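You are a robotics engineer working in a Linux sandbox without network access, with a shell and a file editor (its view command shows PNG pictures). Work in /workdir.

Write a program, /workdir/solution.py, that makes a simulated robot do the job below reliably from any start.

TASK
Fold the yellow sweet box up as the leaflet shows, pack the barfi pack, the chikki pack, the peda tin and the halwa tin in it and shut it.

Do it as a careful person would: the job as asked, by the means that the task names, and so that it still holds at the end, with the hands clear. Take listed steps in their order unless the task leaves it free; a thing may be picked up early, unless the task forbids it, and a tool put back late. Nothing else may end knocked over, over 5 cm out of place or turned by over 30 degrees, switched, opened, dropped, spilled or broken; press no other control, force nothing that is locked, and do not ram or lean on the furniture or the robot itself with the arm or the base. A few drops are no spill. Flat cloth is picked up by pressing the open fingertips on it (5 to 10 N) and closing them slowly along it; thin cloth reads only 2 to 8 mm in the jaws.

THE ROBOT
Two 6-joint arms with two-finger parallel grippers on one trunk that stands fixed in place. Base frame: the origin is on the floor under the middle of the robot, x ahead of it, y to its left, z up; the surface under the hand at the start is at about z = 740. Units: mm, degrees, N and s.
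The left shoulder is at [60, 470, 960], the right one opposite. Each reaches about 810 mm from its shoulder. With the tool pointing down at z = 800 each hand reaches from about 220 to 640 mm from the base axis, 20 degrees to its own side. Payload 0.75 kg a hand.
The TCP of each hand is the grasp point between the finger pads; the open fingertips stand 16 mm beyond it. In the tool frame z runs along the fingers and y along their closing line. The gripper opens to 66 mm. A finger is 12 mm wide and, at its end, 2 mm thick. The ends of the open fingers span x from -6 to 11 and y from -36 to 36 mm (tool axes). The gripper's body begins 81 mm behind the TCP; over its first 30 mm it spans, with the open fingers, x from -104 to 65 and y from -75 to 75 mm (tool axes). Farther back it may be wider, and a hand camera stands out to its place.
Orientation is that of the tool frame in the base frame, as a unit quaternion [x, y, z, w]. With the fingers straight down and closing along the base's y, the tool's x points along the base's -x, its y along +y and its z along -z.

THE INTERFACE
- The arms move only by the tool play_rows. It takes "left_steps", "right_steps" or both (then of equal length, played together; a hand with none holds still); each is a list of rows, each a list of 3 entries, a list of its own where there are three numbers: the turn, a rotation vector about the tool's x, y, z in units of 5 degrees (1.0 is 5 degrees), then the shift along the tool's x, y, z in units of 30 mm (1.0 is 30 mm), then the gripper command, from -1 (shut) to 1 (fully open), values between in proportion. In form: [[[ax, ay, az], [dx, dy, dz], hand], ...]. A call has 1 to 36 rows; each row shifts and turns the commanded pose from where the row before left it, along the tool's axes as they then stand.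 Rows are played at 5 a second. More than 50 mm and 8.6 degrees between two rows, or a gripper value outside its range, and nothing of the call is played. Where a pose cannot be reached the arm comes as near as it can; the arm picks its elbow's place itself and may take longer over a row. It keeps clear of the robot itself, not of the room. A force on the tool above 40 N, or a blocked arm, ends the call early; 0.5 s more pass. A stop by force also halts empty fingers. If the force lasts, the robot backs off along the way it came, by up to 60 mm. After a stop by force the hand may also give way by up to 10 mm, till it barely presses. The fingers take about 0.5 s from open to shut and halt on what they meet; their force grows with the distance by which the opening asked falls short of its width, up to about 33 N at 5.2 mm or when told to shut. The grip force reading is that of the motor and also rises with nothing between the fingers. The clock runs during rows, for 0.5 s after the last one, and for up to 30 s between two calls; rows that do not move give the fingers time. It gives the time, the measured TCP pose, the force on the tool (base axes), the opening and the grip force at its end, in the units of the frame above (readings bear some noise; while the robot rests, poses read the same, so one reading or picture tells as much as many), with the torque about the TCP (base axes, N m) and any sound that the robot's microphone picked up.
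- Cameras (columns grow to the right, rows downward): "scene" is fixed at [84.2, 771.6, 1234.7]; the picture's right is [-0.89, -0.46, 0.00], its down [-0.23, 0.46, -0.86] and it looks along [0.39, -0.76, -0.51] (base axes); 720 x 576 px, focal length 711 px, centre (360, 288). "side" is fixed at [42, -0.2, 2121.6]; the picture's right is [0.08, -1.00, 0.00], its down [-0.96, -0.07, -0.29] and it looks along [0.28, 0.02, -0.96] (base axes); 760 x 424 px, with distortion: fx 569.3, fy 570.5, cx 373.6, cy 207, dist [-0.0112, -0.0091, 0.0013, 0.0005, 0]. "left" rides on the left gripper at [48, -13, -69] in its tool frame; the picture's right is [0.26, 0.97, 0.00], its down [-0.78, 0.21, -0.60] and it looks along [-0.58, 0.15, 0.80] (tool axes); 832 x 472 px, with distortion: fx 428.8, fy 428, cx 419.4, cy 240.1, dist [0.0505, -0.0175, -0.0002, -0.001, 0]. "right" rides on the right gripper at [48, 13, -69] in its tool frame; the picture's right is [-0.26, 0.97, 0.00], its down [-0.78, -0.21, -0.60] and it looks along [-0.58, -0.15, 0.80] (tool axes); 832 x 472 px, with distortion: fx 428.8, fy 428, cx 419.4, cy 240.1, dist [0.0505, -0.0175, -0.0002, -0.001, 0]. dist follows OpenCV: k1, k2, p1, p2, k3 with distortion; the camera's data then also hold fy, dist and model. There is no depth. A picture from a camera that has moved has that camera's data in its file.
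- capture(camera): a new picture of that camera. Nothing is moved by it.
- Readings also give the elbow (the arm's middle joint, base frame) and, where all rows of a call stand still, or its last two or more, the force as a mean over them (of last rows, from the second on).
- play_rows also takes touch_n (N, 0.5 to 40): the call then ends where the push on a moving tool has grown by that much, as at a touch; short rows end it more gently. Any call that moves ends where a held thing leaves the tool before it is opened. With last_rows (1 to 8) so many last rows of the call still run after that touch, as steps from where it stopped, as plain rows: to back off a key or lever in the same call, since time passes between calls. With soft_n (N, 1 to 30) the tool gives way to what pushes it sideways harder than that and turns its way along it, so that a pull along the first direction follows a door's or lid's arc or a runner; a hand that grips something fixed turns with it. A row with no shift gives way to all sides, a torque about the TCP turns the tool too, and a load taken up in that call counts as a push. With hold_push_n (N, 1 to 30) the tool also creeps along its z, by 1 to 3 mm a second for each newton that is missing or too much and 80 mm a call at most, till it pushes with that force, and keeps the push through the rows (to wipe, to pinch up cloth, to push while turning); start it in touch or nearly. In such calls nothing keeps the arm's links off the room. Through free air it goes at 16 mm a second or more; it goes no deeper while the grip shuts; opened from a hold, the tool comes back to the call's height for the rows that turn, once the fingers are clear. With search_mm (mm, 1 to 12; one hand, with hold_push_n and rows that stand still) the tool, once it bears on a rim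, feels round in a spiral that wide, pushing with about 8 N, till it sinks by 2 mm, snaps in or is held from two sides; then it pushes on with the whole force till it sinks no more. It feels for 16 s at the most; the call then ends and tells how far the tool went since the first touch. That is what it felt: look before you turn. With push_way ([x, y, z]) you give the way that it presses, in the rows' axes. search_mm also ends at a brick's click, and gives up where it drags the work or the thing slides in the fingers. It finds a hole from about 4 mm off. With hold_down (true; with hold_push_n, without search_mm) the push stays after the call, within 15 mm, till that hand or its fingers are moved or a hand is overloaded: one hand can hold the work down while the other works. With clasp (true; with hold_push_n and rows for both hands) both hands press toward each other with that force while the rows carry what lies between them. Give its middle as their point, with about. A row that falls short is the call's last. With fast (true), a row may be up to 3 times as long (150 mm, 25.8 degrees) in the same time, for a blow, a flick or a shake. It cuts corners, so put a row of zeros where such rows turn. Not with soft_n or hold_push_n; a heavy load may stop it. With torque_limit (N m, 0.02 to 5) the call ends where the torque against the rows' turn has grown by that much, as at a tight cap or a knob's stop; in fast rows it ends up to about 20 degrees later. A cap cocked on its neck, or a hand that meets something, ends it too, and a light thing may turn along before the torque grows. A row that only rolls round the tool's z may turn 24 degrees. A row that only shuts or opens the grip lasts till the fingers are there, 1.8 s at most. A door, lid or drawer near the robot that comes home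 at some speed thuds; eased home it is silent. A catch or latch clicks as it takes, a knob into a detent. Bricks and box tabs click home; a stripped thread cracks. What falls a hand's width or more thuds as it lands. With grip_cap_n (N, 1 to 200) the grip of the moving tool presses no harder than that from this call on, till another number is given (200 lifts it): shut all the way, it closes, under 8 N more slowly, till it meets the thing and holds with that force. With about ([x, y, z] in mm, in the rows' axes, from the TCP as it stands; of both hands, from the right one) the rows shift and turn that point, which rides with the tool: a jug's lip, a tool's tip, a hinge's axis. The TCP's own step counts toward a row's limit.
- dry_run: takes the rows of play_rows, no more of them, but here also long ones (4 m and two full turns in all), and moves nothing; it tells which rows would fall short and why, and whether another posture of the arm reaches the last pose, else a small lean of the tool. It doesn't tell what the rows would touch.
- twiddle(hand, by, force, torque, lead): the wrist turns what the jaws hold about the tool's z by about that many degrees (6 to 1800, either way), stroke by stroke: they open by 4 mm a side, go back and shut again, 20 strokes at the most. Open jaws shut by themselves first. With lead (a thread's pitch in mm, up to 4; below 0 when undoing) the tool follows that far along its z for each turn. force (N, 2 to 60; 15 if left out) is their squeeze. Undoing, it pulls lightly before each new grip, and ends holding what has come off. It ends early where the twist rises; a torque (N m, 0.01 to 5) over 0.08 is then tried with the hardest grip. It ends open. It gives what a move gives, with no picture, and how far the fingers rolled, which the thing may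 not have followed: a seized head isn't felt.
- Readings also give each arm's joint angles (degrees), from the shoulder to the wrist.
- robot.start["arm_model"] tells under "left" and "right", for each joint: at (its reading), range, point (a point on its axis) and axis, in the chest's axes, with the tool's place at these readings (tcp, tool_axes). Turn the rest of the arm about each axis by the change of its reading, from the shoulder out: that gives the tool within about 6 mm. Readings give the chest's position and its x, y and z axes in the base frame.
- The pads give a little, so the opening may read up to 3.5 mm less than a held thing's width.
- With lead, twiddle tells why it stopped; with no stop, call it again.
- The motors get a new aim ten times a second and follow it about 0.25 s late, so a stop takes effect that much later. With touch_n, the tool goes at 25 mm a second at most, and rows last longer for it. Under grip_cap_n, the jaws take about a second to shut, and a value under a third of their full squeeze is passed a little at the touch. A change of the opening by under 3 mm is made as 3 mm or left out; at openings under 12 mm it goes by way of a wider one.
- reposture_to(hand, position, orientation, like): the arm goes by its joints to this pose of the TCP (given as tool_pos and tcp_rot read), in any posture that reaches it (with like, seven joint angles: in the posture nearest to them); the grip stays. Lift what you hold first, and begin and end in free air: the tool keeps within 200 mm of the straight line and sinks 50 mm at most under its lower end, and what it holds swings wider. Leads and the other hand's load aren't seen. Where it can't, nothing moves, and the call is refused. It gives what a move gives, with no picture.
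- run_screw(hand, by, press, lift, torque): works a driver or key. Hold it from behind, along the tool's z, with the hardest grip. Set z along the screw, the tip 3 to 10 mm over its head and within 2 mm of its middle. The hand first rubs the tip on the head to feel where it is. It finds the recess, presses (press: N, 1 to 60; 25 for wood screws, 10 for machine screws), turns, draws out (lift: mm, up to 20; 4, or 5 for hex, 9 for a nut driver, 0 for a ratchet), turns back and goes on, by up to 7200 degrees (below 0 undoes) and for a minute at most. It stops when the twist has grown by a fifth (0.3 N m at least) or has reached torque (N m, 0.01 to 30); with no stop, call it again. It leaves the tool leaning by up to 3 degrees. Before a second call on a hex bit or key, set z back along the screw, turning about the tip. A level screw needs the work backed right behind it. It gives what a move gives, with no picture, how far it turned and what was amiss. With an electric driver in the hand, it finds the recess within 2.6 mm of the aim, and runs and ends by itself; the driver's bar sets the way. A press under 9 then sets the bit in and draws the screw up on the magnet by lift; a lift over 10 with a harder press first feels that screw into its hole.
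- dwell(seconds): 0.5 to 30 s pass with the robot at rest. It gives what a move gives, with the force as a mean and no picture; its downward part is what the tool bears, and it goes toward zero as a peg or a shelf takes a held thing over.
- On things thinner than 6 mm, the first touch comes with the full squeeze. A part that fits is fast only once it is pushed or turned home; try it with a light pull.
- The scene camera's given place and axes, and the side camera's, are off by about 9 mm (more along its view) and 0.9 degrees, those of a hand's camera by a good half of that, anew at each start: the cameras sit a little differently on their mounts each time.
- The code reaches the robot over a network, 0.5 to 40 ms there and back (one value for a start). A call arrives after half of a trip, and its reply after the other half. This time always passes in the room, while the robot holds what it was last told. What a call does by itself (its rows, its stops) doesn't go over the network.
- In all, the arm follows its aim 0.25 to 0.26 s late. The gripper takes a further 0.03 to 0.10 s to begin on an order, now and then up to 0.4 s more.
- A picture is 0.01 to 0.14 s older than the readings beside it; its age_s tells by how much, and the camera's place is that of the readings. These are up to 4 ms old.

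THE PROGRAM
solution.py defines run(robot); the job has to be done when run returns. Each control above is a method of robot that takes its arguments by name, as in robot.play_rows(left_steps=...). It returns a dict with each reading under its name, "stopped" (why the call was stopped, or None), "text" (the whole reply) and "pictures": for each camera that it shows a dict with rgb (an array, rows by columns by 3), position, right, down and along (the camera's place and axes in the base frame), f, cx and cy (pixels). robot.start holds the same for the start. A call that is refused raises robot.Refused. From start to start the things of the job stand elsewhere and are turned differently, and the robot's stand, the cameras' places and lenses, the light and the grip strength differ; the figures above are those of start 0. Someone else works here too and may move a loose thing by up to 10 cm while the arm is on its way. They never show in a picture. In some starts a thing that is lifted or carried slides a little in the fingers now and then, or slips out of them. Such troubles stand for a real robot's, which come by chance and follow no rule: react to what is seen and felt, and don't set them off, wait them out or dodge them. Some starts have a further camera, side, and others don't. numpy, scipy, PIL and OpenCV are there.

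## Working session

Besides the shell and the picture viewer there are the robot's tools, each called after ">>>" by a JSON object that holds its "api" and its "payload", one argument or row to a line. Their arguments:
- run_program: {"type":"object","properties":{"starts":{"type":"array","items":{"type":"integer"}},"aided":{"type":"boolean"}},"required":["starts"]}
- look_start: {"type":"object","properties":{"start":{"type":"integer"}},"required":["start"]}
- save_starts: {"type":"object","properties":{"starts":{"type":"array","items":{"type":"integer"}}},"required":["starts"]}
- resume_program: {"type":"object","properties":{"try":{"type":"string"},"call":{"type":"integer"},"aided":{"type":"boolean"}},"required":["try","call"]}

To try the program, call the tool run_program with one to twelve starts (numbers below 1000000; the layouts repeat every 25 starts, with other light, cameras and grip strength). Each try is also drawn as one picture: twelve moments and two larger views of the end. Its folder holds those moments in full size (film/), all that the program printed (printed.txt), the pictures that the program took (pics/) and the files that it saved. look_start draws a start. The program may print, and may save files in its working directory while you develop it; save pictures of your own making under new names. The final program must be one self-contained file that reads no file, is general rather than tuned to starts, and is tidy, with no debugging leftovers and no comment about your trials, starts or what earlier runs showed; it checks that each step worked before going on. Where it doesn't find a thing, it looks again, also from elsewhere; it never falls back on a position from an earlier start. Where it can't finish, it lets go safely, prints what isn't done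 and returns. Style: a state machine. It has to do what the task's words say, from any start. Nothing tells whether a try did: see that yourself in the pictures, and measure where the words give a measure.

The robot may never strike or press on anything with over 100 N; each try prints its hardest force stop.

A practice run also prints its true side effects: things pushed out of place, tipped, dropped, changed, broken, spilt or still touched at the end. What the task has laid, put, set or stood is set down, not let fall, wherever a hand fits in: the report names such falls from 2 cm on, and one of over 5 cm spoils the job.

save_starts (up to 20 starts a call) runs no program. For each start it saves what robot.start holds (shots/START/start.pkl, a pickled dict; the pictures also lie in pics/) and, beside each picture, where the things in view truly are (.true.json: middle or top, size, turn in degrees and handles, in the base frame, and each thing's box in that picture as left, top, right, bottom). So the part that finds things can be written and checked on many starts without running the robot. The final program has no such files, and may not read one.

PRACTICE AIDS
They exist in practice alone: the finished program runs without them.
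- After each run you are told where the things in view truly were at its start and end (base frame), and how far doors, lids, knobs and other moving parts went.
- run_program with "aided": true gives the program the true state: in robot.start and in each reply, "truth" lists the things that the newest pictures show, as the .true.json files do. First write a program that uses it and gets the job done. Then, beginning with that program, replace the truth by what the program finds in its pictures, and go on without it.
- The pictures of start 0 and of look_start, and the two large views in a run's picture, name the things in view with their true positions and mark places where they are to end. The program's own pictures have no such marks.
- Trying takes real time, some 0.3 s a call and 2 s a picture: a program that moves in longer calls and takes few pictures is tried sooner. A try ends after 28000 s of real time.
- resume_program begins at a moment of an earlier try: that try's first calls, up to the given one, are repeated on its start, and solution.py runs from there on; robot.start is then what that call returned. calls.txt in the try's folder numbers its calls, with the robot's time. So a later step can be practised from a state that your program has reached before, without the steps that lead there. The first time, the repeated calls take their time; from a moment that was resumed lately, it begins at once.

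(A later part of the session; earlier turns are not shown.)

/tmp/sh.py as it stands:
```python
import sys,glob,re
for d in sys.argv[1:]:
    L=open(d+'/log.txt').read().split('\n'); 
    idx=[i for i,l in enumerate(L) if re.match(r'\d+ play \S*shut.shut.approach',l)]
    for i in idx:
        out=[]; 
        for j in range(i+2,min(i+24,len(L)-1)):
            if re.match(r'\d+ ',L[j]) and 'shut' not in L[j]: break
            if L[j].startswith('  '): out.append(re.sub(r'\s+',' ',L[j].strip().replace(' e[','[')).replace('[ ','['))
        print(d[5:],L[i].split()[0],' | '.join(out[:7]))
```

>>> {"api": "run_program", "payload": {
  "starts": [122,126,138,142,144,127],
  "aided": true
}}

```text
start 122: the program ran to its end; ended at 1407 s after 545 calls; force stops 0; side effects: none; picture: runs/151_start122/film.png
truly, at the start (base frame, mm): yellow sweet box middle [469.0, -41.0, 741.0], turned -175.0 degrees; barfi pack middle [353.0, -370.0, 751.0], turned 134.0 degrees; yellow sweet box inside top [469.0, -42.0, 743.0], turned -175.0 degrees; chikki pack middle [471.0, -476.0, 750.0], turned 173.0 degrees; peda tin middle [383.0, 290.0, 751.0], turned 2.0 degrees; halwa tin middle [601.0, 262.0, 751.0], turned -42.0 degrees; yellow sweet box right front ear middle [354.0, 47.0, 741.0], turned to -0.0 degrees (shut 90.0, open 0.0); yellow sweet box wall top middle [458.0, 85.0, 741.0], turned to -0.0 degrees (shut 90.0, open 0.0); yellow sweet box inner wall middle [456.0, 113.0, 741.0], turned to -0.0 degrees (shut 90.0, open 0.0); yellow sweet box front wall middle [461.0, 56.0, 741.0], turned to -0.0 degrees (shut 90.0, open 0.0); yellow sweet box right side middle [362.0, -50.0, 741.0], turned to -0.0 degrees (shut 90.0, open 0.0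); yellow sweet box left front ear middle [567.0, 66.0, 741.0], turned to -0.0 degrees (shut 90.0, open 0.0); yellow sweet box right back ear middle [371.0, -146.0, 741.0], turned to 0.0 degrees (shut 90.0, open 0.0); yellow sweet box right lid wing middle [390.0, -241.0, 741.0], turned to 0.0 degrees (shut 90.0, open 0.0); yellow sweet box left side middle [576.0, -31.0, 741.0], turned to -0.0 degrees (shut 90.0, open 0.0); yellow sweet box back wall middle [478.0, -138.0, 741.0], turned to -0.0 degrees (shut 90.0, open 0.0)
truly, at the end (base frame, mm): yellow sweet box middle [378.0, -10.0, 741.0], turned -180.0 degrees; barfi pack middle [412.0, 6.0, 754.0], turned -180.0 degrees; yellow sweet box inside top [378.0, -12.0, 743.0], turned -180.0 degrees; chikki pack middle [339.0, 9.0, 753.0], turned 179.0 degrees; peda tin middle [415.0, -49.0, 754.0], turned 2.0 degrees; halwa tin middle [349.0, -48.0, 754.0], turned -41.0 degrees; yellow sweet box back wall middle [378.0, -83.0, 767.0], turned to 87.5 degrees (shut 90.0, open 0.0); yellow sweet box wall top middle [378.0, 59.0, 793.0], turned to 86.2 degrees (shut 90.0, open 0.0); yellow sweet box left back ear middle [431.0, -78.0, 767.0], turned to 89.4 degrees (shut 90.0, open 0.0); yellow sweet box right back ear middle [325.0, -78.0, 767.0], turned to 89.4 degrees (shut 90.0, open 0.0); yellow sweet box front wall middle [378.0, 62.0, 767.0], turned to 89.4 degrees (shut 90.0, open 0.0); yellow sweet box left front ear middle [430.0, 59.0, 767.0], turned to 89.6 degrees (shut 90.0, open 0.0); yellow sweet box inner wall middle [378.0, 55.0, 768.0], turned to 93.1 degrees (shut 90.0, open 0.0); yellow sweet box lid flap middle [378.0, 50.0, 773.0], turned to 87.6 degrees (shut 90.0, open 0.0); yellow sweet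 box right front ear middle [325.0, 58.0, 767.0], turned to 89.6 degrees (shut 90.0, open 0.0); yellow sweet box lid middle [378.0, -17.0, 793.0], turned to 91.9 degrees (shut 90.0, open 0.0)
truly, parts that move: yellow sweet box right front ear turns from 90 (shut) to 0 (open) degrees: -0 at the start, -69.6 to 172 on the way, 89.6 at the end; yellow sweet box wall top turns from 90 (shut) to 0 (open) degrees: -0 at the start, -0 to 91.6 on the way, 86.2 at the end; yellow sweet box inner wall turns from 90 (shut) to 0 (open) degrees: -0 at the start, -0 to 134.3 on the way, 93.1 at the end; yellow sweet box front wall turns from 90 (shut) to 0 (open) degrees: -0 at the start, -0.2 to 90.6 on the way, 89.4 at the end; yellow sweet box right side turns from 90 (shut) to 0 (open) degrees: -0 at the start, -0 to 158.2 on the way, 89.4 at the end; yellow sweet box left front ear turns from 90 (shut) to 0 (open) degrees: -0 at the start, -73.4 to 172 on the way, 89.6 at the end; yellow sweet box right back ear turns from 90 (shut) to 0 (open) degrees: 0 at the start, -69.6 to 169.7 on the way, 89.4 at the end; yellow sweet box right lid wing turns from 90 (shut) to 0 (open) degrees: 0 at the start, 0 to 170.1 on the way, 92.5 at the end
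237 seat >> stopped in row 1 (left hand): the held thing left the tool; the commanded pose is now th
DONE 545 t=1407 {'bring the box to its place of work': 3, 'prise up the near wing': 2, 'fold the nea

start 126: the program ran to its end; ended at 1559 s after 627 calls; force stops 0; side effects: none; picture: runs/151_start126/film.png
truly, at the start (base frame, mm): yellow sweet box middle [462.0, -43.0, 741.0], turned -178.0 degrees; barfi pack middle [406.0, -399.0, 751.0], turned 127.0 degrees; yellow sweet box inside top [462.0, -45.0, 743.0], turned -178.0 degrees; chikki pack middle [590.0, -342.0, 750.0], turned -156.0 degrees; peda tin middle [383.0, 247.0, 751.0], turned 31.0 degrees; halwa tin middle [470.0, 318.0, 751.0], turned -121.0 degrees; yellow sweet box right lid wing middle [371.0, -238.0, 741.0], turned to 0.0 degrees (shut 90.0, open 0.0); yellow sweet box right back ear middle [357.0, -143.0, 741.0], turned to 0.0 degrees (shut 90.0, open 0.0); yellow sweet box lid middle [467.0, -232.0, 741.0], turned to 0.0 degrees (shut 90.0, open 0.0); yellow sweet box back wall middle [464.0, -141.0, 741.0], turned to -0.0 degrees (shut 90.0, open 0.0); yellow sweet box right front ear middle [352.0, 51.0, 741.0], turned to -0.0 degrees (shut 90.0, open 0.0); yellow sweet box right side middle [355.0, -46.0, 741.0], turned to -0.0 degrees (shut 90.0, open 0.0); yellow sweet box inner wall middle [458.0, 111.0, 741.0], turned to -0.0 degrees (shut 90.0, open 0.0); yellow sweet box wall top middle [458.0, 83.0, 741.0], turned to -0.0 degrees (shut 90.0, open 0.0); yellow sweet box lid flap middle [469.0, -320.0, 741.0], turned to 0.0 degrees (shut 90.0, open 0.0); yellow sweet box front wall middle [459.0, 54.0, 741.0], turned to -0.0 degrees (shut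 90.0, open 0.0)
truly, at the end (base frame, mm): yellow sweet box middle [374.0, -7.0, 741.0], turned 180.0 degrees; barfi pack middle [410.0, 10.0, 754.0], turned -179.0 degrees; yellow sweet box inside top [374.0, -9.0, 743.0], turned 180.0 degrees; chikki pack middle [337.0, 9.0, 753.0], turned 180.0 degrees; peda tin middle [408.0, -49.0, 754.0], turned 32.0 degrees; halwa tin middle [345.0, -48.0, 754.0], turned -122.0 degrees; yellow sweet box wall top middle [374.0, 62.0, 793.0], turned to 89.8 degrees (shut 90.0, open 0.0); yellow sweet box back wall middle [374.0, -80.0, 767.0], turned to 87.7 degrees (shut 90.0, open 0.0); yellow sweet box left back ear middle [427.0, -76.0, 767.0], turned to 89.5 degrees (shut 90.0, open 0.0); yellow sweet box right back ear middle [321.0, -75.0, 767.0], turned to 89.5 degrees (shut 90.0, open 0.0); yellow sweet box front wall middle [374.0, 65.0, 767.0], turned to 89.5 degrees (shut 90.0, open 0.0); yellow sweet box inner wall middle [374.0, 58.0, 767.0], turned to 90.6 degrees (shut 90.0, open 0.0); yellow sweet box left front ear middle [427.0, 61.0, 767.0], turned to 89.6 degrees (shut 90.0, open 0.0); yellow sweet box right front ear middle [322.0, 62.0, 767.0], turned to 89.6 degrees (shut 90.0, open 0.0); yellow sweet box lid flap middle [374.0, 54.0, 766.0], turned to 83.8 degrees (shut 90.0, open 0.0); yellow sweet box lid middle [374.0, -14.0, 790.0], turned to 94.5 degrees (shut 90.0, open 0.0)
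truly, parts that move: yellow sweet box right lid wing turns from 90 (shut) to 0 (open) degrees: 0 at the start, 0 to 162.7 on the way, 91.5 at the end; yellow sweet box right back ear turns from 90 (shut) to 0 (open) degrees: 0 at the start, -70.7 to 167.7 on the way, 89.5 at the end; yellow sweet box lid turns from 90 (shut) to 0 (open) degrees: 0 at the start, -1 to 94.6 on the way, 94.5 at the end; yellow sweet box back wall turns from 90 (shut) to 0 (open) degrees: -0 at the start, -0.9 to 90.5 on the way, 87.7 at the end; yellow sweet box right front ear turns from 90 (shut) to 0 (open) degrees: -0 at the start, -70.7 to 172 on the way, 89.6 at the end; yellow sweet box right side turns from 90 (shut) to 0 (open) degrees: -0 at the start, -0 to 158.5 on the way, 89.5 at the end; yellow sweet box inner wall turns from 90 (shut) to 0 (open) degrees: -0 at the start, -0 to 133.7 on the way, 90.6 at the end; yellow sweet box wall top turns from 90 (shut) to 0 (open) degrees: -0 at the start, -0 to 93 on the way, 89.8 at the end
161 prise >> stopped in row 10 (left hand): the held thing left the tool; the commanded pose is now 
305 seat >> stopped in row 5 (left hand): the held thing left the tool; the commanded pose is now th
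306 seat >> stopped in row 1 (left hand): the held thing left the tool; the commanded pose is now th
478 carry >> stopped in row 6 (right hand): the held thing left the tool; the commanded pose is now 
DONE 627 t=1559 {'bring the box to its place of work': 5, 'prise up the far side': 2, 'fold the far

start 138: the program ran to its end; ended at 1362 s after 534 calls; force stops 0; side effects: none; picture: runs/151_start138/film.png
truly, at the start (base frame, mm): yellow sweet box middle [408.0, 91.0, 741.0], turned -165.0 degrees; barfi pack middle [348.0, -486.0, 751.0], turned 25.0 degrees; yellow sweet box inside top [408.0, 90.0, 743.0], turned -165.0 degrees; chikki pack middle [358.0, -345.0, 750.0], turned 7.0 degrees; peda tin middle [390.0, 305.0, 751.0], turned -169.0 degrees; halwa tin middle [698.0, 348.0, 751.0], turned 164.0 degrees; yellow sweet box right side middle [304.0, 64.0, 741.0], turned to -0.0 degrees (shut 90.0, open 0.0); yellow sweet box right lid wing middle [364.0, -119.0, 741.0], turned to 0.0 degrees (shut 90.0, open 0.0); yellow sweet box right front ear middle [279.0, 158.0, 741.0], turned to -0.0 degrees (shut 90.0, open 0.0); yellow sweet box right back ear middle [329.0, -30.0, 741.0], turned to 0.0 degrees (shut 90.0, open 0.0); yellow sweet box front wall middle [382.0, 185.0, 741.0], turned to -0.0 degrees (shut 90.0, open 0.0); yellow sweet box lid middle [456.0, -91.0, 741.0], turned to 0.0 degrees (shut 90.0, open 0.0); yellow sweet box wall top middle [375.0, 213.0, 741.0], turned to -0.0 degrees (shut 90.0, open 0.0); yellow sweet box lid flap middle [479.0, -176.0, 741.0], turned to 0.0 degrees (shut 90.0, open 0.0); yellow sweet box inner wall middle [368.0, 241.0, 741.0], turned to -0.0 degrees (shut 90.0, open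 0.0); yellow sweet box back wall middle [433.0, -3.0, 741.0], turned to -0.0 degrees (shut 90.0, open 0.0)
truly, at the end (base frame, mm): yellow sweet box middle [373.0, -6.0, 741.0], turned -179.0 degrees; barfi pack middle [408.0, 12.0, 754.0], turned 0.0 degrees; yellow sweet box inside top [373.0, -8.0, 743.0], turned -179.0 degrees; chikki pack middle [334.0, 9.0, 753.0], turned 1.0 degrees; peda tin middle [405.0, -47.0, 754.0], turned -169.0 degrees; halwa tin middle [343.0, -42.0, 754.0], turned 75.0 degrees; yellow sweet box wall top middle [372.0, 62.0, 793.0], turned to 87.9 degrees (shut 90.0, open 0.0); yellow sweet box back wall middle [373.0, -79.0, 767.0], turned to 87.6 degrees (shut 90.0, open 0.0); yellow sweet box front wall middle [372.0, 66.0, 767.0], turned to 89.4 degrees (shut 90.0, open 0.0); yellow sweet box left back ear middle [427.0, -74.0, 767.0], turned to 89.4 degrees (shut 90.0, open 0.0); yellow sweet box right back ear middle [320.0, -75.0, 767.0], turned to 89.5 degrees (shut 90.0, open 0.0); yellow sweet box left front ear middle [424.0, 63.0, 767.0], turned to 89.6 degrees (shut 90.0, open 0.0); yellow sweet box inner wall middle [372.0, 59.0, 768.0], turned to 91.4 degrees (shut 90.0, open 0.0); yellow sweet box right front ear middle [320.0, 62.0, 767.0], turned to 89.6 degrees (shut 90.0, open 0.0); yellow sweet box lid flap middle [372.0, 54.0, 769.0], turned to 86.3 degrees (shut 90.0, open 0.0); yellow sweet box lid middle [373.0, -13.0, 791.0], turned to 93.4 degrees (shut 90.0, open 0.0)
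truly, parts that move: yellow sweet box right side turns from 90 (shut) to 0 (open) degrees: -0 at the start, -0 to 157.4 on the way, 89.1 at the end; yellow sweet box right lid wing turns from 90 (shut) to 0 (open) degrees: 0 at the start, 0 to 162.5 on the way, 92.7 at the end; yellow sweet box right front ear turns from 90 (shut) to 0 (open) degrees: -0 at the start, -67.1 to 172 on the way, 89.6 at the end; yellow sweet box right back ear turns from 90 (shut) to 0 (open) degrees: 0 at the start, -67 to 168 on the way, 89.5 at the end; yellow sweet box front wall turns from 90 (shut) to 0 (open) degrees: -0 at the start, -0.2 to 90.6 on the way, 89.4 at the end; yellow sweet box lid turns from 90 (shut) to 0 (open) degrees: 0 at the start, -1.3 to 94.8 on the way, 93.4 at the end; yellow sweet box wall top turns from 90 (shut) to 0 (open) degrees: -0 at the start, -0 to 93.9 on the way, 87.9 at the end; yellow sweet box lid flap turns from 90 (shut) to 0 (open) degrees: 0 at the start, -0.2 to 113 on the way, 86.3 at the end
DONE 534 t=1362 {'bring the box to its place of work': 3}

start 142: the program ran to its end; ended at 1576 s after 637 calls; force stops 0; side effects: none; picture: runs/151_start142/film.png
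truly, at the start (base frame, mm): yellow sweet box middle [434.0, 8.0, 741.0], turned -151.0 degrees; barfi pack middle [412.0, -322.0, 751.0], turned -109.0 degrees; yellow sweet box inside top [435.0, 7.0, 743.0], turned -151.0 degrees; chikki pack middle [653.0, -400.0, 750.0], turned -80.0 degrees; peda tin middle [543.0, 407.0, 751.0], turned -70.0 degrees; halwa tin middle [585.0, 283.0, 751.0], turned -109.0 degrees; yellow sweet box right back ear middle [388.0, -128.0, 741.0], turned to 0.0 degrees (shut 90.0, open 0.0); yellow sweet box right front ear middle [293.0, 41.0, 741.0], turned to -0.0 degrees (shut 90.0, open 0.0); yellow sweet box right side middle [340.0, -44.0, 741.0], turned to -0.0 degrees (shut 90.0, open 0.0); yellow sweet box inner wall middle [358.0, 143.0, 741.0], turned to 0.0 degrees (shut 90.0, open 0.0); yellow sweet box wall top middle [372.0, 118.0, 741.0], turned to -0.0 degrees (shut 90.0, open 0.0); yellow sweet box front wall middle [386.0, 93.0, 741.0], turned to -0.0 degrees (shut 90.0, open 0.0); yellow sweet box right lid wing middle [444.0, -206.0, 741.0], turned to 0.0 degrees (shut 90.0, open 0.0); yellow sweet box back wall middle [481.0, -77.0, 741.0], turned to -0.0 degrees (shut 90.0, open 0.0); yellow sweet box lid middle [526.0, -157.0, 741.0], turned to 0.0 degrees (shut 90.0, open 0.0); yellow sweet box left front ear middle [480.0, 146.0, 741.0], turned to -0.0 degrees (shut 90.0, open 0.0)
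truly, at the end (base frame, mm): yellow sweet box middle [376.0, -6.0, 741.0], turned 179.0 degrees; barfi pack middle [408.0, 10.0, 754.0], turned 178.0 degrees; yellow sweet box inside top [376.0, -8.0, 743.0], turned 179.0 degrees; chikki pack middle [336.0, 12.0, 753.0], turned 179.0 degrees; peda tin middle [410.0, -44.0, 754.0], turned -71.0 degrees; halwa tin middle [345.0, -43.0, 754.0], turned -110.0 degrees; yellow sweet box back wall middle [374.0, -79.0, 767.0], turned to 87.6 degrees (shut 90.0, open 0.0); yellow sweet box wall top middle [377.0, 63.0, 793.0], turned to 87.9 degrees (shut 90.0, open 0.0); yellow sweet box left back ear middle [427.0, -76.0, 767.0], turned to 89.4 degrees (shut 90.0, open 0.0); yellow sweet box right back ear middle [321.0, -73.0, 767.0], turned to 89.4 degrees (shut 90.0, open 0.0); yellow sweet box front wall middle [378.0, 66.0, 767.0], turned to 89.4 degrees (shut 90.0, open 0.0); yellow sweet box inner wall middle [377.0, 59.0, 768.0], turned to 91.3 degrees (shut 90.0, open 0.0); yellow sweet box right front ear middle [325.0, 64.0, 767.0], turned to 89.6 degrees (shut 90.0, open 0.0); yellow sweet box left front ear middle [430.0, 61.0, 767.0], turned to 89.6 degrees (shut 90.0, open 0.0); yellow sweet box lid flap middle [377.0, 54.0, 769.0], turned to 86.1 degrees (shut 90.0, open 0.0); yellow sweet box lid middle [376.0, -13.0, 791.0], turned to 93.6 degrees (shut 90.0, open 0.0)
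truly, parts that move: yellow sweet box right back ear turns from 90 (shut) to 0 (open) degrees: 0 at the start, -71.2 to 170.6 on the way, 89.4 at the end; yellow sweet box right front ear turns from 90 (shut) to 0 (open) degrees: -0 at the start, -71.2 to 172 on the way, 89.6 at the end; yellow sweet box right side turns from 90 (shut) to 0 (open) degrees: -0 at the start, -0 to 158.6 on the way, 89.4 at the end; yellow sweet box inner wall turns from 90 (shut) to 0 (open) degrees: 0 at the start, 0 to 124.3 on the way, 91.3 at the end; yellow sweet box wall top turns from 90 (shut) to 0 (open) degrees: -0 at the start, -0 to 93.6 on the way, 87.9 at the end; yellow sweet box front wall turns from 90 (shut) to 0 (open) degrees: -0 at the start, -0.2 to 90.6 on the way, 89.4 at the end; yellow sweet box right lid wing turns from 90 (shut) to 0 (open) degrees: 0 at the start, 0 to 161.4 on the way, 92.5 at the end; yellow sweet box back wall turns from 90 (shut) to 0 (open) degrees: -0 at the start, -1.2 to 90.5 on the way, 87.6 at the end
329 seat >> stopped in row 5 (left hand): the held thing left the tool; the commanded pose is now th
DONE 637 t=1576 {'bring the box to its place of work': 6, 'prise up the far side': 2, 'lock the fron

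start 144: the program ran to its end; ended at 1415 s after 552 calls; force stops 0; side effects: none; picture: runs/151_start144/film.png
truly, at the start (base frame, mm): yellow sweet box middle [470.0, -42.0, 741.0], turned -162.0 degrees; barfi pack middle [378.0, -393.0, 751.0], turned 90.0 degrees; yellow sweet box inside top [470.0, -43.0, 743.0], turned -162.0 degrees; chikki pack middle [383.0, -482.0, 750.0], turned -2.0 degrees; peda tin middle [495.0, 317.0, 751.0], turned -177.0 degrees; halwa tin middle [378.0, 230.0, 751.0], turned -83.0 degrees; yellow sweet box right lid wing middle [439.0, -254.0, 741.0], turned to 0.0 degrees (shut 90.0, open 0.0); yellow sweet box right back ear middle [398.0, -167.0, 741.0], turned to 0.0 degrees (shut 90.0, open 0.0); yellow sweet box right front ear middle [338.0, 18.0, 741.0], turned to -0.0 degrees (shut 90.0, open 0.0); yellow sweet box inner wall middle [421.0, 105.0, 741.0], turned to -0.0 degrees (shut 90.0, open 0.0); yellow sweet box wall top middle [430.0, 78.0, 741.0], turned to -0.0 degrees (shut 90.0, open 0.0); yellow sweet box front wall middle [439.0, 51.0, 741.0], turned to -0.0 degrees (shut 90.0, open 0.0); yellow sweet box lid middle [529.0, -221.0, 741.0], turned to 0.0 degrees (shut 90.0, open 0.0); yellow sweet box back wall middle [500.0, -134.0, 741.0], turned to -0.0 degrees (shut 90.0, open 0.0); yellow sweet box lid flap middle [556.0, -304.0, 741.0], turned to 0.0 degrees (shut 90.0, open 0.0); yellow sweet box right side middle [368.0, -75.0, 741.0], turned to -0.0 degrees (shut 90.0, open 0.0)
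truly, at the end (base frame, mm): yellow sweet box middle [377.0, -4.0, 741.0], turned -180.0 degrees; barfi pack middle [410.0, 12.0, 754.0], turned -180.0 degrees; yellow sweet box inside top [377.0, -6.0, 743.0], turned -180.0 degrees; chikki pack middle [339.0, 9.0, 753.0], turned 0.0 degrees; peda tin middle [410.0, -40.0, 754.0], turned -177.0 degrees; halwa tin middle [346.0, -41.0, 754.0], turned -82.0 degrees; yellow sweet box wall top middle [377.0, 64.0, 793.0], turned to 86.4 degrees (shut 90.0, open 0.0); yellow sweet box back wall middle [377.0, -77.0, 767.0], turned to 87.6 degrees (shut 90.0, open 0.0); yellow sweet box left back ear middle [430.0, -72.0, 767.0], turned to 89.4 degrees (shut 90.0, open 0.0); yellow sweet box right back ear middle [324.0, -73.0, 767.0], turned to 89.4 degrees (shut 90.0, open 0.0); yellow sweet box front wall middle [377.0, 68.0, 767.0], turned to 89.5 degrees (shut 90.0, open 0.0); yellow sweet box inner wall middle [377.0, 61.0, 768.0], turned to 94.0 degrees (shut 90.0, open 0.0); yellow sweet box left front ear middle [429.0, 65.0, 767.0], turned to 89.6 degrees (shut 90.0, open 0.0); yellow sweet box lid flap middle [377.0, 57.0, 771.0], turned to 85.8 degrees (shut 90.0, open 0.0); yellow sweet box right front ear middle [324.0, 64.0, 767.0], turned to 89.6 degrees (shut 90.0, open 0.0); yellow sweet box lid middle [377.0, -11.0, 792.0], turned to 92.7 degrees (shut 90.0, open 0.0)
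truly, parts that move: yellow sweet box right lid wing turns from 90 (shut) to 0 (open) degrees: 0 at the start, 0 to 161.5 on the way, 94.8 at the end; yellow sweet box right back ear turns from 90 (shut) to 0 (open) degrees: 0 at the start, -70.5 to 165.6 on the way, 89.4 at the end; yellow sweet box right front ear turns from 90 (shut) to 0 (open) degrees: -0 at the start, -70.6 to 172 on the way, 89.6 at the end; yellow sweet box inner wall turns from 90 (shut) to 0 (open) degrees: -0 at the start, -0 to 133.8 on the way, 94 at the end; yellow sweet box wall top turns from 90 (shut) to 0 (open) degrees: -0 at the start, -0 to 92.3 on the way, 86.4 at the end; yellow sweet box front wall turns from 90 (shut) to 0 (open) degrees: -0 at the start, -0.2 to 90.6 on the way, 89.5 at the end; yellow sweet box lid turns from 90 (shut) to 0 (open) degrees: 0 at the start, -1.2 to 92.7 on the way, 92.7 at the end; yellow sweet box back wall turns from 90 (shut) to 0 (open) degrees: -0 at the start, -0.7 to 90.5 on the way, 87.6 at the end
277 seat >> stopped in row 3 (left hand): the held thing left the tool; the commanded pose is now th
DONE 552 t=1415 {'bring the box to its place of work': 4, 'prise up the far side': 2}

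start 127: the program ran to its end; ended at 1393 s after 544 calls; force stops 0; side effects: none; picture: runs/151_start127/film.png
truly, at the start (base frame, mm): yellow sweet box middle [481.0, -45.0, 741.0], turned -2.0 degrees; barfi pack middle [458.0, -296.0, 751.0], turned -58.0 degrees; yellow sweet box inside top [481.0, -43.0, 743.0], turned -2.0 degrees; chikki pack middle [691.0, -195.0, 750.0], turned -165.0 degrees; peda tin middle [585.0, 444.0, 751.0], turned 37.0 degrees; halwa tin middle [490.0, 383.0, 751.0], turned 15.0 degrees; yellow sweet box left lid wing middle [391.0, 151.0, 741.0], turned to 0.0 degrees (shut 90.0, open 0.0); yellow sweet box left front ear middle [371.0, -139.0, 741.0], turned to -0.0 degrees (shut 90.0, open 0.0); yellow sweet box left side middle [374.0, -41.0, 741.0], turned to -0.0 degrees (shut 90.0, open 0.0); yellow sweet box lid flap middle [490.0, 232.0, 741.0], turned to 0.0 degrees (shut 90.0, open 0.0); yellow sweet box lid middle [487.0, 144.0, 741.0], turned to -0.0 degrees (shut 90.0, open 0.0); yellow sweet box left back ear middle [377.0, 55.0, 741.0], turned to 0.0 degrees (shut 90.0, open 0.0); yellow sweet box front wall middle [478.0, -142.0, 741.0], turned to -0.0 degrees (shut 90.0, open 0.0); yellow sweet box wall top middle [477.0, -171.0, 741.0], turned to -0.0 degrees (shut 90.0, open 0.0); yellow sweet box inner wall middle [476.0, -199.0, 741.0], turned to -0.0 degrees (shut 90.0, open 0.0); yellow sweet box back wall middle [484.0, 52.0, 741.0], turned to -0.0 degrees (shut 90.0, open 0.0)
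truly, at the end (base frame, mm): yellow sweet box middle [377.0, 9.0, 741.0], turned 0.0 degrees; barfi pack middle [413.0, -6.0, 754.0], turned 0.0 degrees; yellow sweet box inside top [377.0, 10.0, 743.0], turned 0.0 degrees; chikki pack middle [342.0, -7.0, 753.0], turned 180.0 degrees; peda tin middle [412.0, 42.0, 754.0], turned 38.0 degrees; halwa tin middle [349.0, 47.0, 754.0], turned 15.0 degrees; yellow sweet box back wall middle [377.0, 81.0, 767.0], turned to 87.5 degrees (shut 90.0, open 0.0); yellow sweet box wall top middle [378.0, -60.0, 793.0], turned to 86.5 degrees (shut 90.0, open 0.0); yellow sweet box right back ear middle [430.0, 78.0, 767.0], turned to 89.4 degrees (shut 90.0, open 0.0); yellow sweet box left back ear middle [324.0, 77.0, 767.0], turned to 89.4 degrees (shut 90.0, open 0.0); yellow sweet box front wall middle [378.0, -63.0, 767.0], turned to 89.4 degrees (shut 90.0, open 0.0); yellow sweet box inner wall middle [378.0, -56.0, 768.0], turned to 92.7 degrees (shut 90.0, open 0.0); yellow sweet box left front ear middle [326.0, -60.0, 767.0], turned to 89.6 degrees (shut 90.0, open 0.0); yellow sweet box right front ear middle [430.0, -59.0, 767.0], turned to 89.6 degrees (shut 90.0, open 0.0); yellow sweet box lid flap middle [378.0, -52.0, 772.0], turned to 87.3 degrees (shut 90.0, open 0.0); yellow sweet box lid middle [377.0, 16.0, 793.0], turned to 92.3 degrees (shut 90.0, open 0.0)
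truly, parts that move: yellow sweet box left lid wing turns from 90 (shut) to 0 (open) degrees: 0 at the start, 0 to 159.7 on the way, 92.5 at the end; yellow sweet box left front ear turns from 90 (shut) to 0 (open) degrees: -0 at the start, -68.5 to 170.9 on the way, 89.6 at the end; yellow sweet box left side turns from 90 (shut) to 0 (open) degrees: -0 at the start, -0 to 157.8 on the way, 89.8 at the end; yellow sweet box lid flap turns from 90 (shut) to 0 (open) degrees: 0 at the start, 0 to 106.6 on the way, 87.3 at the end; yellow sweet box lid turns from 90 (shut) to 0 (open) degrees: -0 at the start, -0.9 to 92.4 on the way, 92.3 at the end; yellow sweet box left back ear turns from 90 (shut) to 0 (open) degrees: 0 at the start, -68.5 to 168.2 on the way, 89.4 at the end; yellow sweet box front wall turns from 90 (shut) to 0 (open) degrees: -0 at the start, -0.2 to 90.6 on the way, 89.4 at the end; yellow sweet box wall top turns from 90 (shut) to 0 (open) degrees: -0 at the start, -0 to 92 on the way, 86.5 at the end
251 seat >> stopped in row 1 (right hand): the held thing left the tool; the commanded pose is now t
DONE 544 t=1393 {'bring the box to its place of work': 3, 'prise up the inner': 2, 'pack the chikki
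```

```bash
cd /workdir; python3 /tmp/sh.py runs/151_* | cut -c1-200; grep -h '!call' runs/151_*/trace.txt | awk '{h=$4;t=$6;m=$8;x=$10;l=$12; if (l<10 || t<3 || h<0) print}' | cut -c1-130 | head -20; sed -n 75,174p src/b_arm.py; sed -n 60,101p src/f_eyes.py
```

```text
151_start122 523 r[-1.9 -4. 3.5] | l[0.6 1.4 -0.8] | r[-2.6 -0.4 -0.7] | l[-1.5 1.2 -1.7] | r[-1.1 -1. -0.6] | l[2. 2.2 -0.1] | r[-0.8 -2.3 0.3] l[3.1 -4.9 -5.5]
151_start126 604 r[-1.6 -1.2 0.3] | l[-0. 1.2 0. ] | r[-1.9 1.7 -1.5] | l[-0.3 -0.1 0.1] | r[-0. 1.8 -2.2] | l[0.9 0.4 2.4] | r[0.1 1. 1.1] l[1.4 -5.5 -7.6]
151_start127 522 l[-1.4 -1.4 0.9] | r[0.5 -0.5 -1.2] | l[-0.7 1.8 -1.7] | r[0.4 0.6 -1.8] | l[0.5 0.5 -1. ] | r[-0.2 -1.9 -0.2] | l[0.9 2. -2. ] r[1.7 -6.1 -7. ]
151_start138 511 r[-2.6 0.2 0.6] | l[-1.1 -1.9 -3. ] | r[-2.9 3. -3. ] | l[-2.4 0.2 -3.4] | r[-1.2 2.4 -1.2] | l[-0.1 -1.9 -0.6] | r[-0.4 1.3 1.6] l[0.4 -6.3 -8.5]
151_start142 615 r[-0.6 -0.9 1.8] | l[0.5 1.7 0.2] | r[-0.6 2.5 -2.1] | l[0.5 1.6 1.1] | r[-0.5 2.7 -2.1] | l[1.4 1.5 1.7] | r[0.3 2.7 0.4] l[2.7 -4.9 -3.8]
151_start144 530 r[-0.8 -2.8 1.1] | l[1. -0.9 1.2] | r[0.3 0.5 -1.6] | l[-1.6 -0.2 -0.9] | r[0.8 -0.1 -1.2] | l[1.6 -0.9 1.5] | r[1.5 0.2 -0.8] l[1.5 -6.4 -6.4]
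        other = np.r_[q[:3], wrap(q[3] + 180), -q[4], wrap(q[5] + 180)]
        if np.abs(other - near).sum() < np.abs(q - near).sum():
            return other
    return q


def joint_room(q):
    """How far the joints are from their ends, from the stretched arm and from the straight wrist."""
    return min(2 * (68 - q[1]), q[2] - 28, 168 - abs(q[3]), 1.5 * (q[4] - 10), 1.5 * (120 - q[4]), 1.5 * (170 - abs(q[5])))


def gravity_torque(hand, q):
    wrist, tool, elbow, axes = forward(hand, q)
    top = shoulder(hand)
    moments = [0.8 * (elbow - top) / 2 + 0.7 * ((elbow + wrist) / 2 - top) + wrist + 90 * tool[:, 2] - top,
               0.7 * (wrist - elbow) / 2 + wrist + 90 * tool[:, 2] - elbow, 90 * tool[:, 2], 90 * tool[:, 2]]
    return np.array([0.0] + [9.81e-3 * (m[0] * a[1] - m[1] * a[0]) for m, a in zip(moments, axes[1:5])] + [0.0])


class Arm:
    """One arm: what it reads, where it truly is, and the rows that bring its fingertips to a pose."""

    def __init__(self, hand, reading):
        self.hand = hand
        self.errors = np.zeros(len(ARM_DOUBT))
        self.lead_up = np.array([0.12, -0.16, 0.18, 0.13, 0.07, 0.3])
        self.lead_down = np.array([-0.12, -1.58, -0.6, -0.17, -0.29, -0.3])
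        self.going_up = np.zeros(6, bool)
        self.run = np.zeros(6)          # how far each joint has gone since it last turned back
        self.opening = reading[hand + "_width"]
        self.read(reading)
        self.adopt()
        self.commanded = (self.read_tcp, self.read_tool)

    def read(self, reading):
        listed = np.array(reading[self.hand + "_joint angles"], float)[[0, 1, 3, 4, 5, 6]]
        self.read_tool = Rotation.from_quat(reading[self.hand + "_tcp_rot"]).as_matrix()
        self.read_tcp = np.array(reading[self.hand + "_tool_pos"], float)
        self.q = listed
        self.width = reading[self.hand + "_width"]
        self.squeeze = reading[self.hand + "_gripper_force"]
        self.force = np.array(reading[self.hand + "_wrist_force"], float)

    def adopt(self):
        """After a stop the robot holds the arm where it is: take the command that would do that for the present one."""
        self.commanded = self.command(self.q, (self.lead_up + self.lead_down) / 2)
        self.aim, self.push = self.q.copy(), np.zeros(3)
        self.lost = True                # the command is only known roughly, until the arm is sent to a pose outright

    def command(self, q, lead):
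        """The TCP pose to ask for so that the joints, led by that much and sagging under the arm's weight, come to q."""
        sag = (0, 0.15, 0.1, 0.8, 0.24, 0) * (gravity_torque(self.hand, q) - (0, 6.5, 3.3, 0, 0, 0))
        wrist, tool, _, _ = forward(self.hand, q + lead - sag)
        return wrist + TO_TCP * tool[:, 2], tool

    def deviation(self, q, errors):
        return errors[:6] + np.r_[0, errors[12:16], 0] * gravity_torque(self.hand, q)

    def wrist(self, q, errors):
        """True wrist point and tool axes at these joint readings."""
        wrist, tool, _, _ = forward(self.hand, q + self.deviation(q, errors))
        top, tilt = shoulder(self.hand), rot([*errors[19:21], 0])
        return top + errors[16:19] + tilt @ (wrist - top), tilt @ tool

    def tip(self, q):
        """True place of the point between the fingertips, and the true tool axes."""
        wrist, tool = self.wrist(q, self.errors)
        return wrist + TO_TIP * tool[:, 2], tool

    def joints_for(self, tip, tool, near=None):
        top, tilt = shoulder(self.hand), rot([*self.errors[19:21], 0])
        wrist = top + tilt.T @ (tip - TO_TIP * tool[:, 2] - top - self.errors[16:19])
        true = inverse(self.hand, wrist, tilt.T @ tool, near)
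        return true - self.deviation(true - self.errors[:6], self.errors)

    def strain(self, q, force):
        """How far the soft joints must be commanded past q for the fingertips to push with that force."""
        wrist, tool, elbow, axes = forward(self.hand, q)
        levers = wrist + TO_TIP * tool[:, 2] - np.array([shoulder(self.hand)] * 2 + [elbow] + [wrist] * 3)
        return np.degrees(np.cross(axes, levers) @ force / 1000 / STIFFNESS)

    def row(self, q, opening, push):
        """The row that takes the joints on to q, leading each by what its friction holds it back."""
        strain = self.strain(q, push)
        change = np.where(np.abs(q - self.aim) > 0.03, q - self.aim, strain - self.strain(q, self.push))
        going_up = np.where(np.abs(change) > 0.03, change > 0, self.going_up)
        self.run = np.where(going_up == self.going_up, self.run, 0) + np.abs(q - self.aim)
        self.going_up = going_up
        (old_tcp, old_tool), (tcp, tool) = self.commanded, self.command(q, np.where(going_up, self.lead_up, self.lead_down) + strain)
        shift, turn = old_tool.T @ (tcp - old_tcp), rot_vector(old_tool.T @ tool)
        part = 1 / max(1.0, np.linalg.norm(shift) / 49, np.linalg.norm(turn) / 8.5)
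        self.commanded = (old_tcp + old_tool @ shift * part, old_tool @ rot(turn * part))
        self.aim, self.opening, self.push = q, opening, push
        return [(turn * part / 5).tolist(), (shift * part / 30).tolist(), float(np.clip(opening / 33.0 - 1, -1, 1))]

    def learn(self, gain):
        """After a move through free air, correct the leads by what the joints have missed."""
        miss = np.clip(self.aim - self.q, -1.0, 1.0) * np.where(self.run > 1.5, gain, 0.0)
        self.lead_up = self.lead_up + miss * np.where(self.going_up, 1.0, 0.6)
        self.lead_down = self.lead_down + miss * np.where(self.going_up, 0.6, 1.0)
                for body in (spot.points()[48:], np.vstack([wrist + ball, elbow + ball]), np.vstack([elbow + ball, shoulder(hand) + ball])):
                    view.hide(body, 5)
        return view

    def calibrate(self, sightings, frame, scene_view):
        """Finds the arms' and cameras' errors, and returns the blank's true place, from where the cameras stood over it."""
        def misses(values):
            true = Frame(*values[-3:], frame.lid_side)
            back = frame.axes @ true.axes.T
            errors, result = dict(zip(HANDS, values[:-3].reshape(2, -1))), []
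            for hand, q, (seen_position, seen_axes), weights in sightings:
                position, axes = self.camera(hand, q, errors[hand])
                miss = weights @ np.r_[frame.place(true.local(position)) - seen_position, rot_vector(back @ axes @ seen_axes.T)]
                result.append(miss / (1 + miss @ miss / 25) ** 0.4 if robust else miss)
            return np.r_[np.concatenate(result), values[:-3] / np.tile(ARM_DOUBT, 2)]

        values = np.r_[np.zeros(2 * len(ARM_DOUBT)), frame.origin[:2], frame.yaw]
        for robust in (False, True):
            values = least_squares(misses, values, max_nfev=8, xtol=1e-4).x
        for arm, errors in zip(self.rig.arms.values(), values[:-3].reshape(2, -1)):
            arm.errors = errors
        frame = Frame(*values[-3:], frame.lid_side)
        scene_view.doubt = np.repeat([9.0, 0.9], 3)
        seen = sighting(scene_view, frame)
        self.scene, self.finger_margin = seen[0] if seen else self.scene, 12
        return frame


def camera_axes(picture):
    u, _, v = np.linalg.svd(np.array([picture["right"], picture["down"], picture["along"]], float).T)
    return u @ v


def sighting(view, frame):
    """The camera's pose as the flat blank shows it, and the weights of its errors; None if the blank doesn't fit."""
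    fit = Fit([view], frame, {}, (0.01, 0.01, 0.01), {})
    fit.search()
    fit.refine((40, 30, 24, 16, 12, 8, 6, 4, 4))
    if fit.agreement < 0.7:
        return None
    spread = np.linalg.inv(fit.information + np.diag(view.doubt ** -2.0)) + np.diag(np.repeat([0.5, 0.1], 3) ** 2)
    return view.pose(fit.values[-6:]), np.linalg.inv(np.linalg.cholesky(spread))
```

```bash
cd /workdir; cp -r src /tmp/src_151; for d in runs/151_*; do echo $d; grep -o 'fl=[-0-9]*([-0-9]*)\|fl=[-0-9]*' $d/trace.txt | tr '\n' ' '; tail -1 $d/trace.txt | cut -c1-330; done; grep -n "== shut" runs/151_start127/trace.txt runs/151_start122/trace.txt
```

```text
runs/151_start122
fl=25(27) fl=57(59) fl=94(88) DONE 545 t=1407 {'bring the box to its place of work': 3, 'prise up the near wing': 2, 'fold the near wing': 2}
runs/151_start126
fl=25(26) fl=59(59) fl=58(84) DONE 627 t=1559 {'bring the box to its place of work': 5, 'prise up the far side': 2, 'fold the far side': 2, 'prise up the far wing': 2, 'pack the barfi pack': 2}
runs/151_start127
fl=27(27) fl=60(59) fl=90(87) DONE 544 t=1393 {'bring the box to its place of work': 3, 'prise up the inner': 2, 'pack the chikki pack': 2}
runs/151_start138
fl=3(0) fl=25(27) fl=60(59) fl=90(86) DONE 534 t=1362 {'bring the box to its place of work': 3}
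runs/151_start142
fl=27(26) fl=60(59) fl=90(86) DONE 637 t=1576 {'bring the box to its place of work': 6, 'prise up the far side': 2, 'lock the front wall': 2}
runs/151_start144
fl=24(26) fl=60(59) fl=90(86) DONE 552 t=1415 {'bring the box to its place of work': 4, 'prise up the far side': 2}
runs/151_start127/trace.txt:56:515 == shut t=1311
runs/151_start122/trace.txt:54:516 == shut t=1325
```

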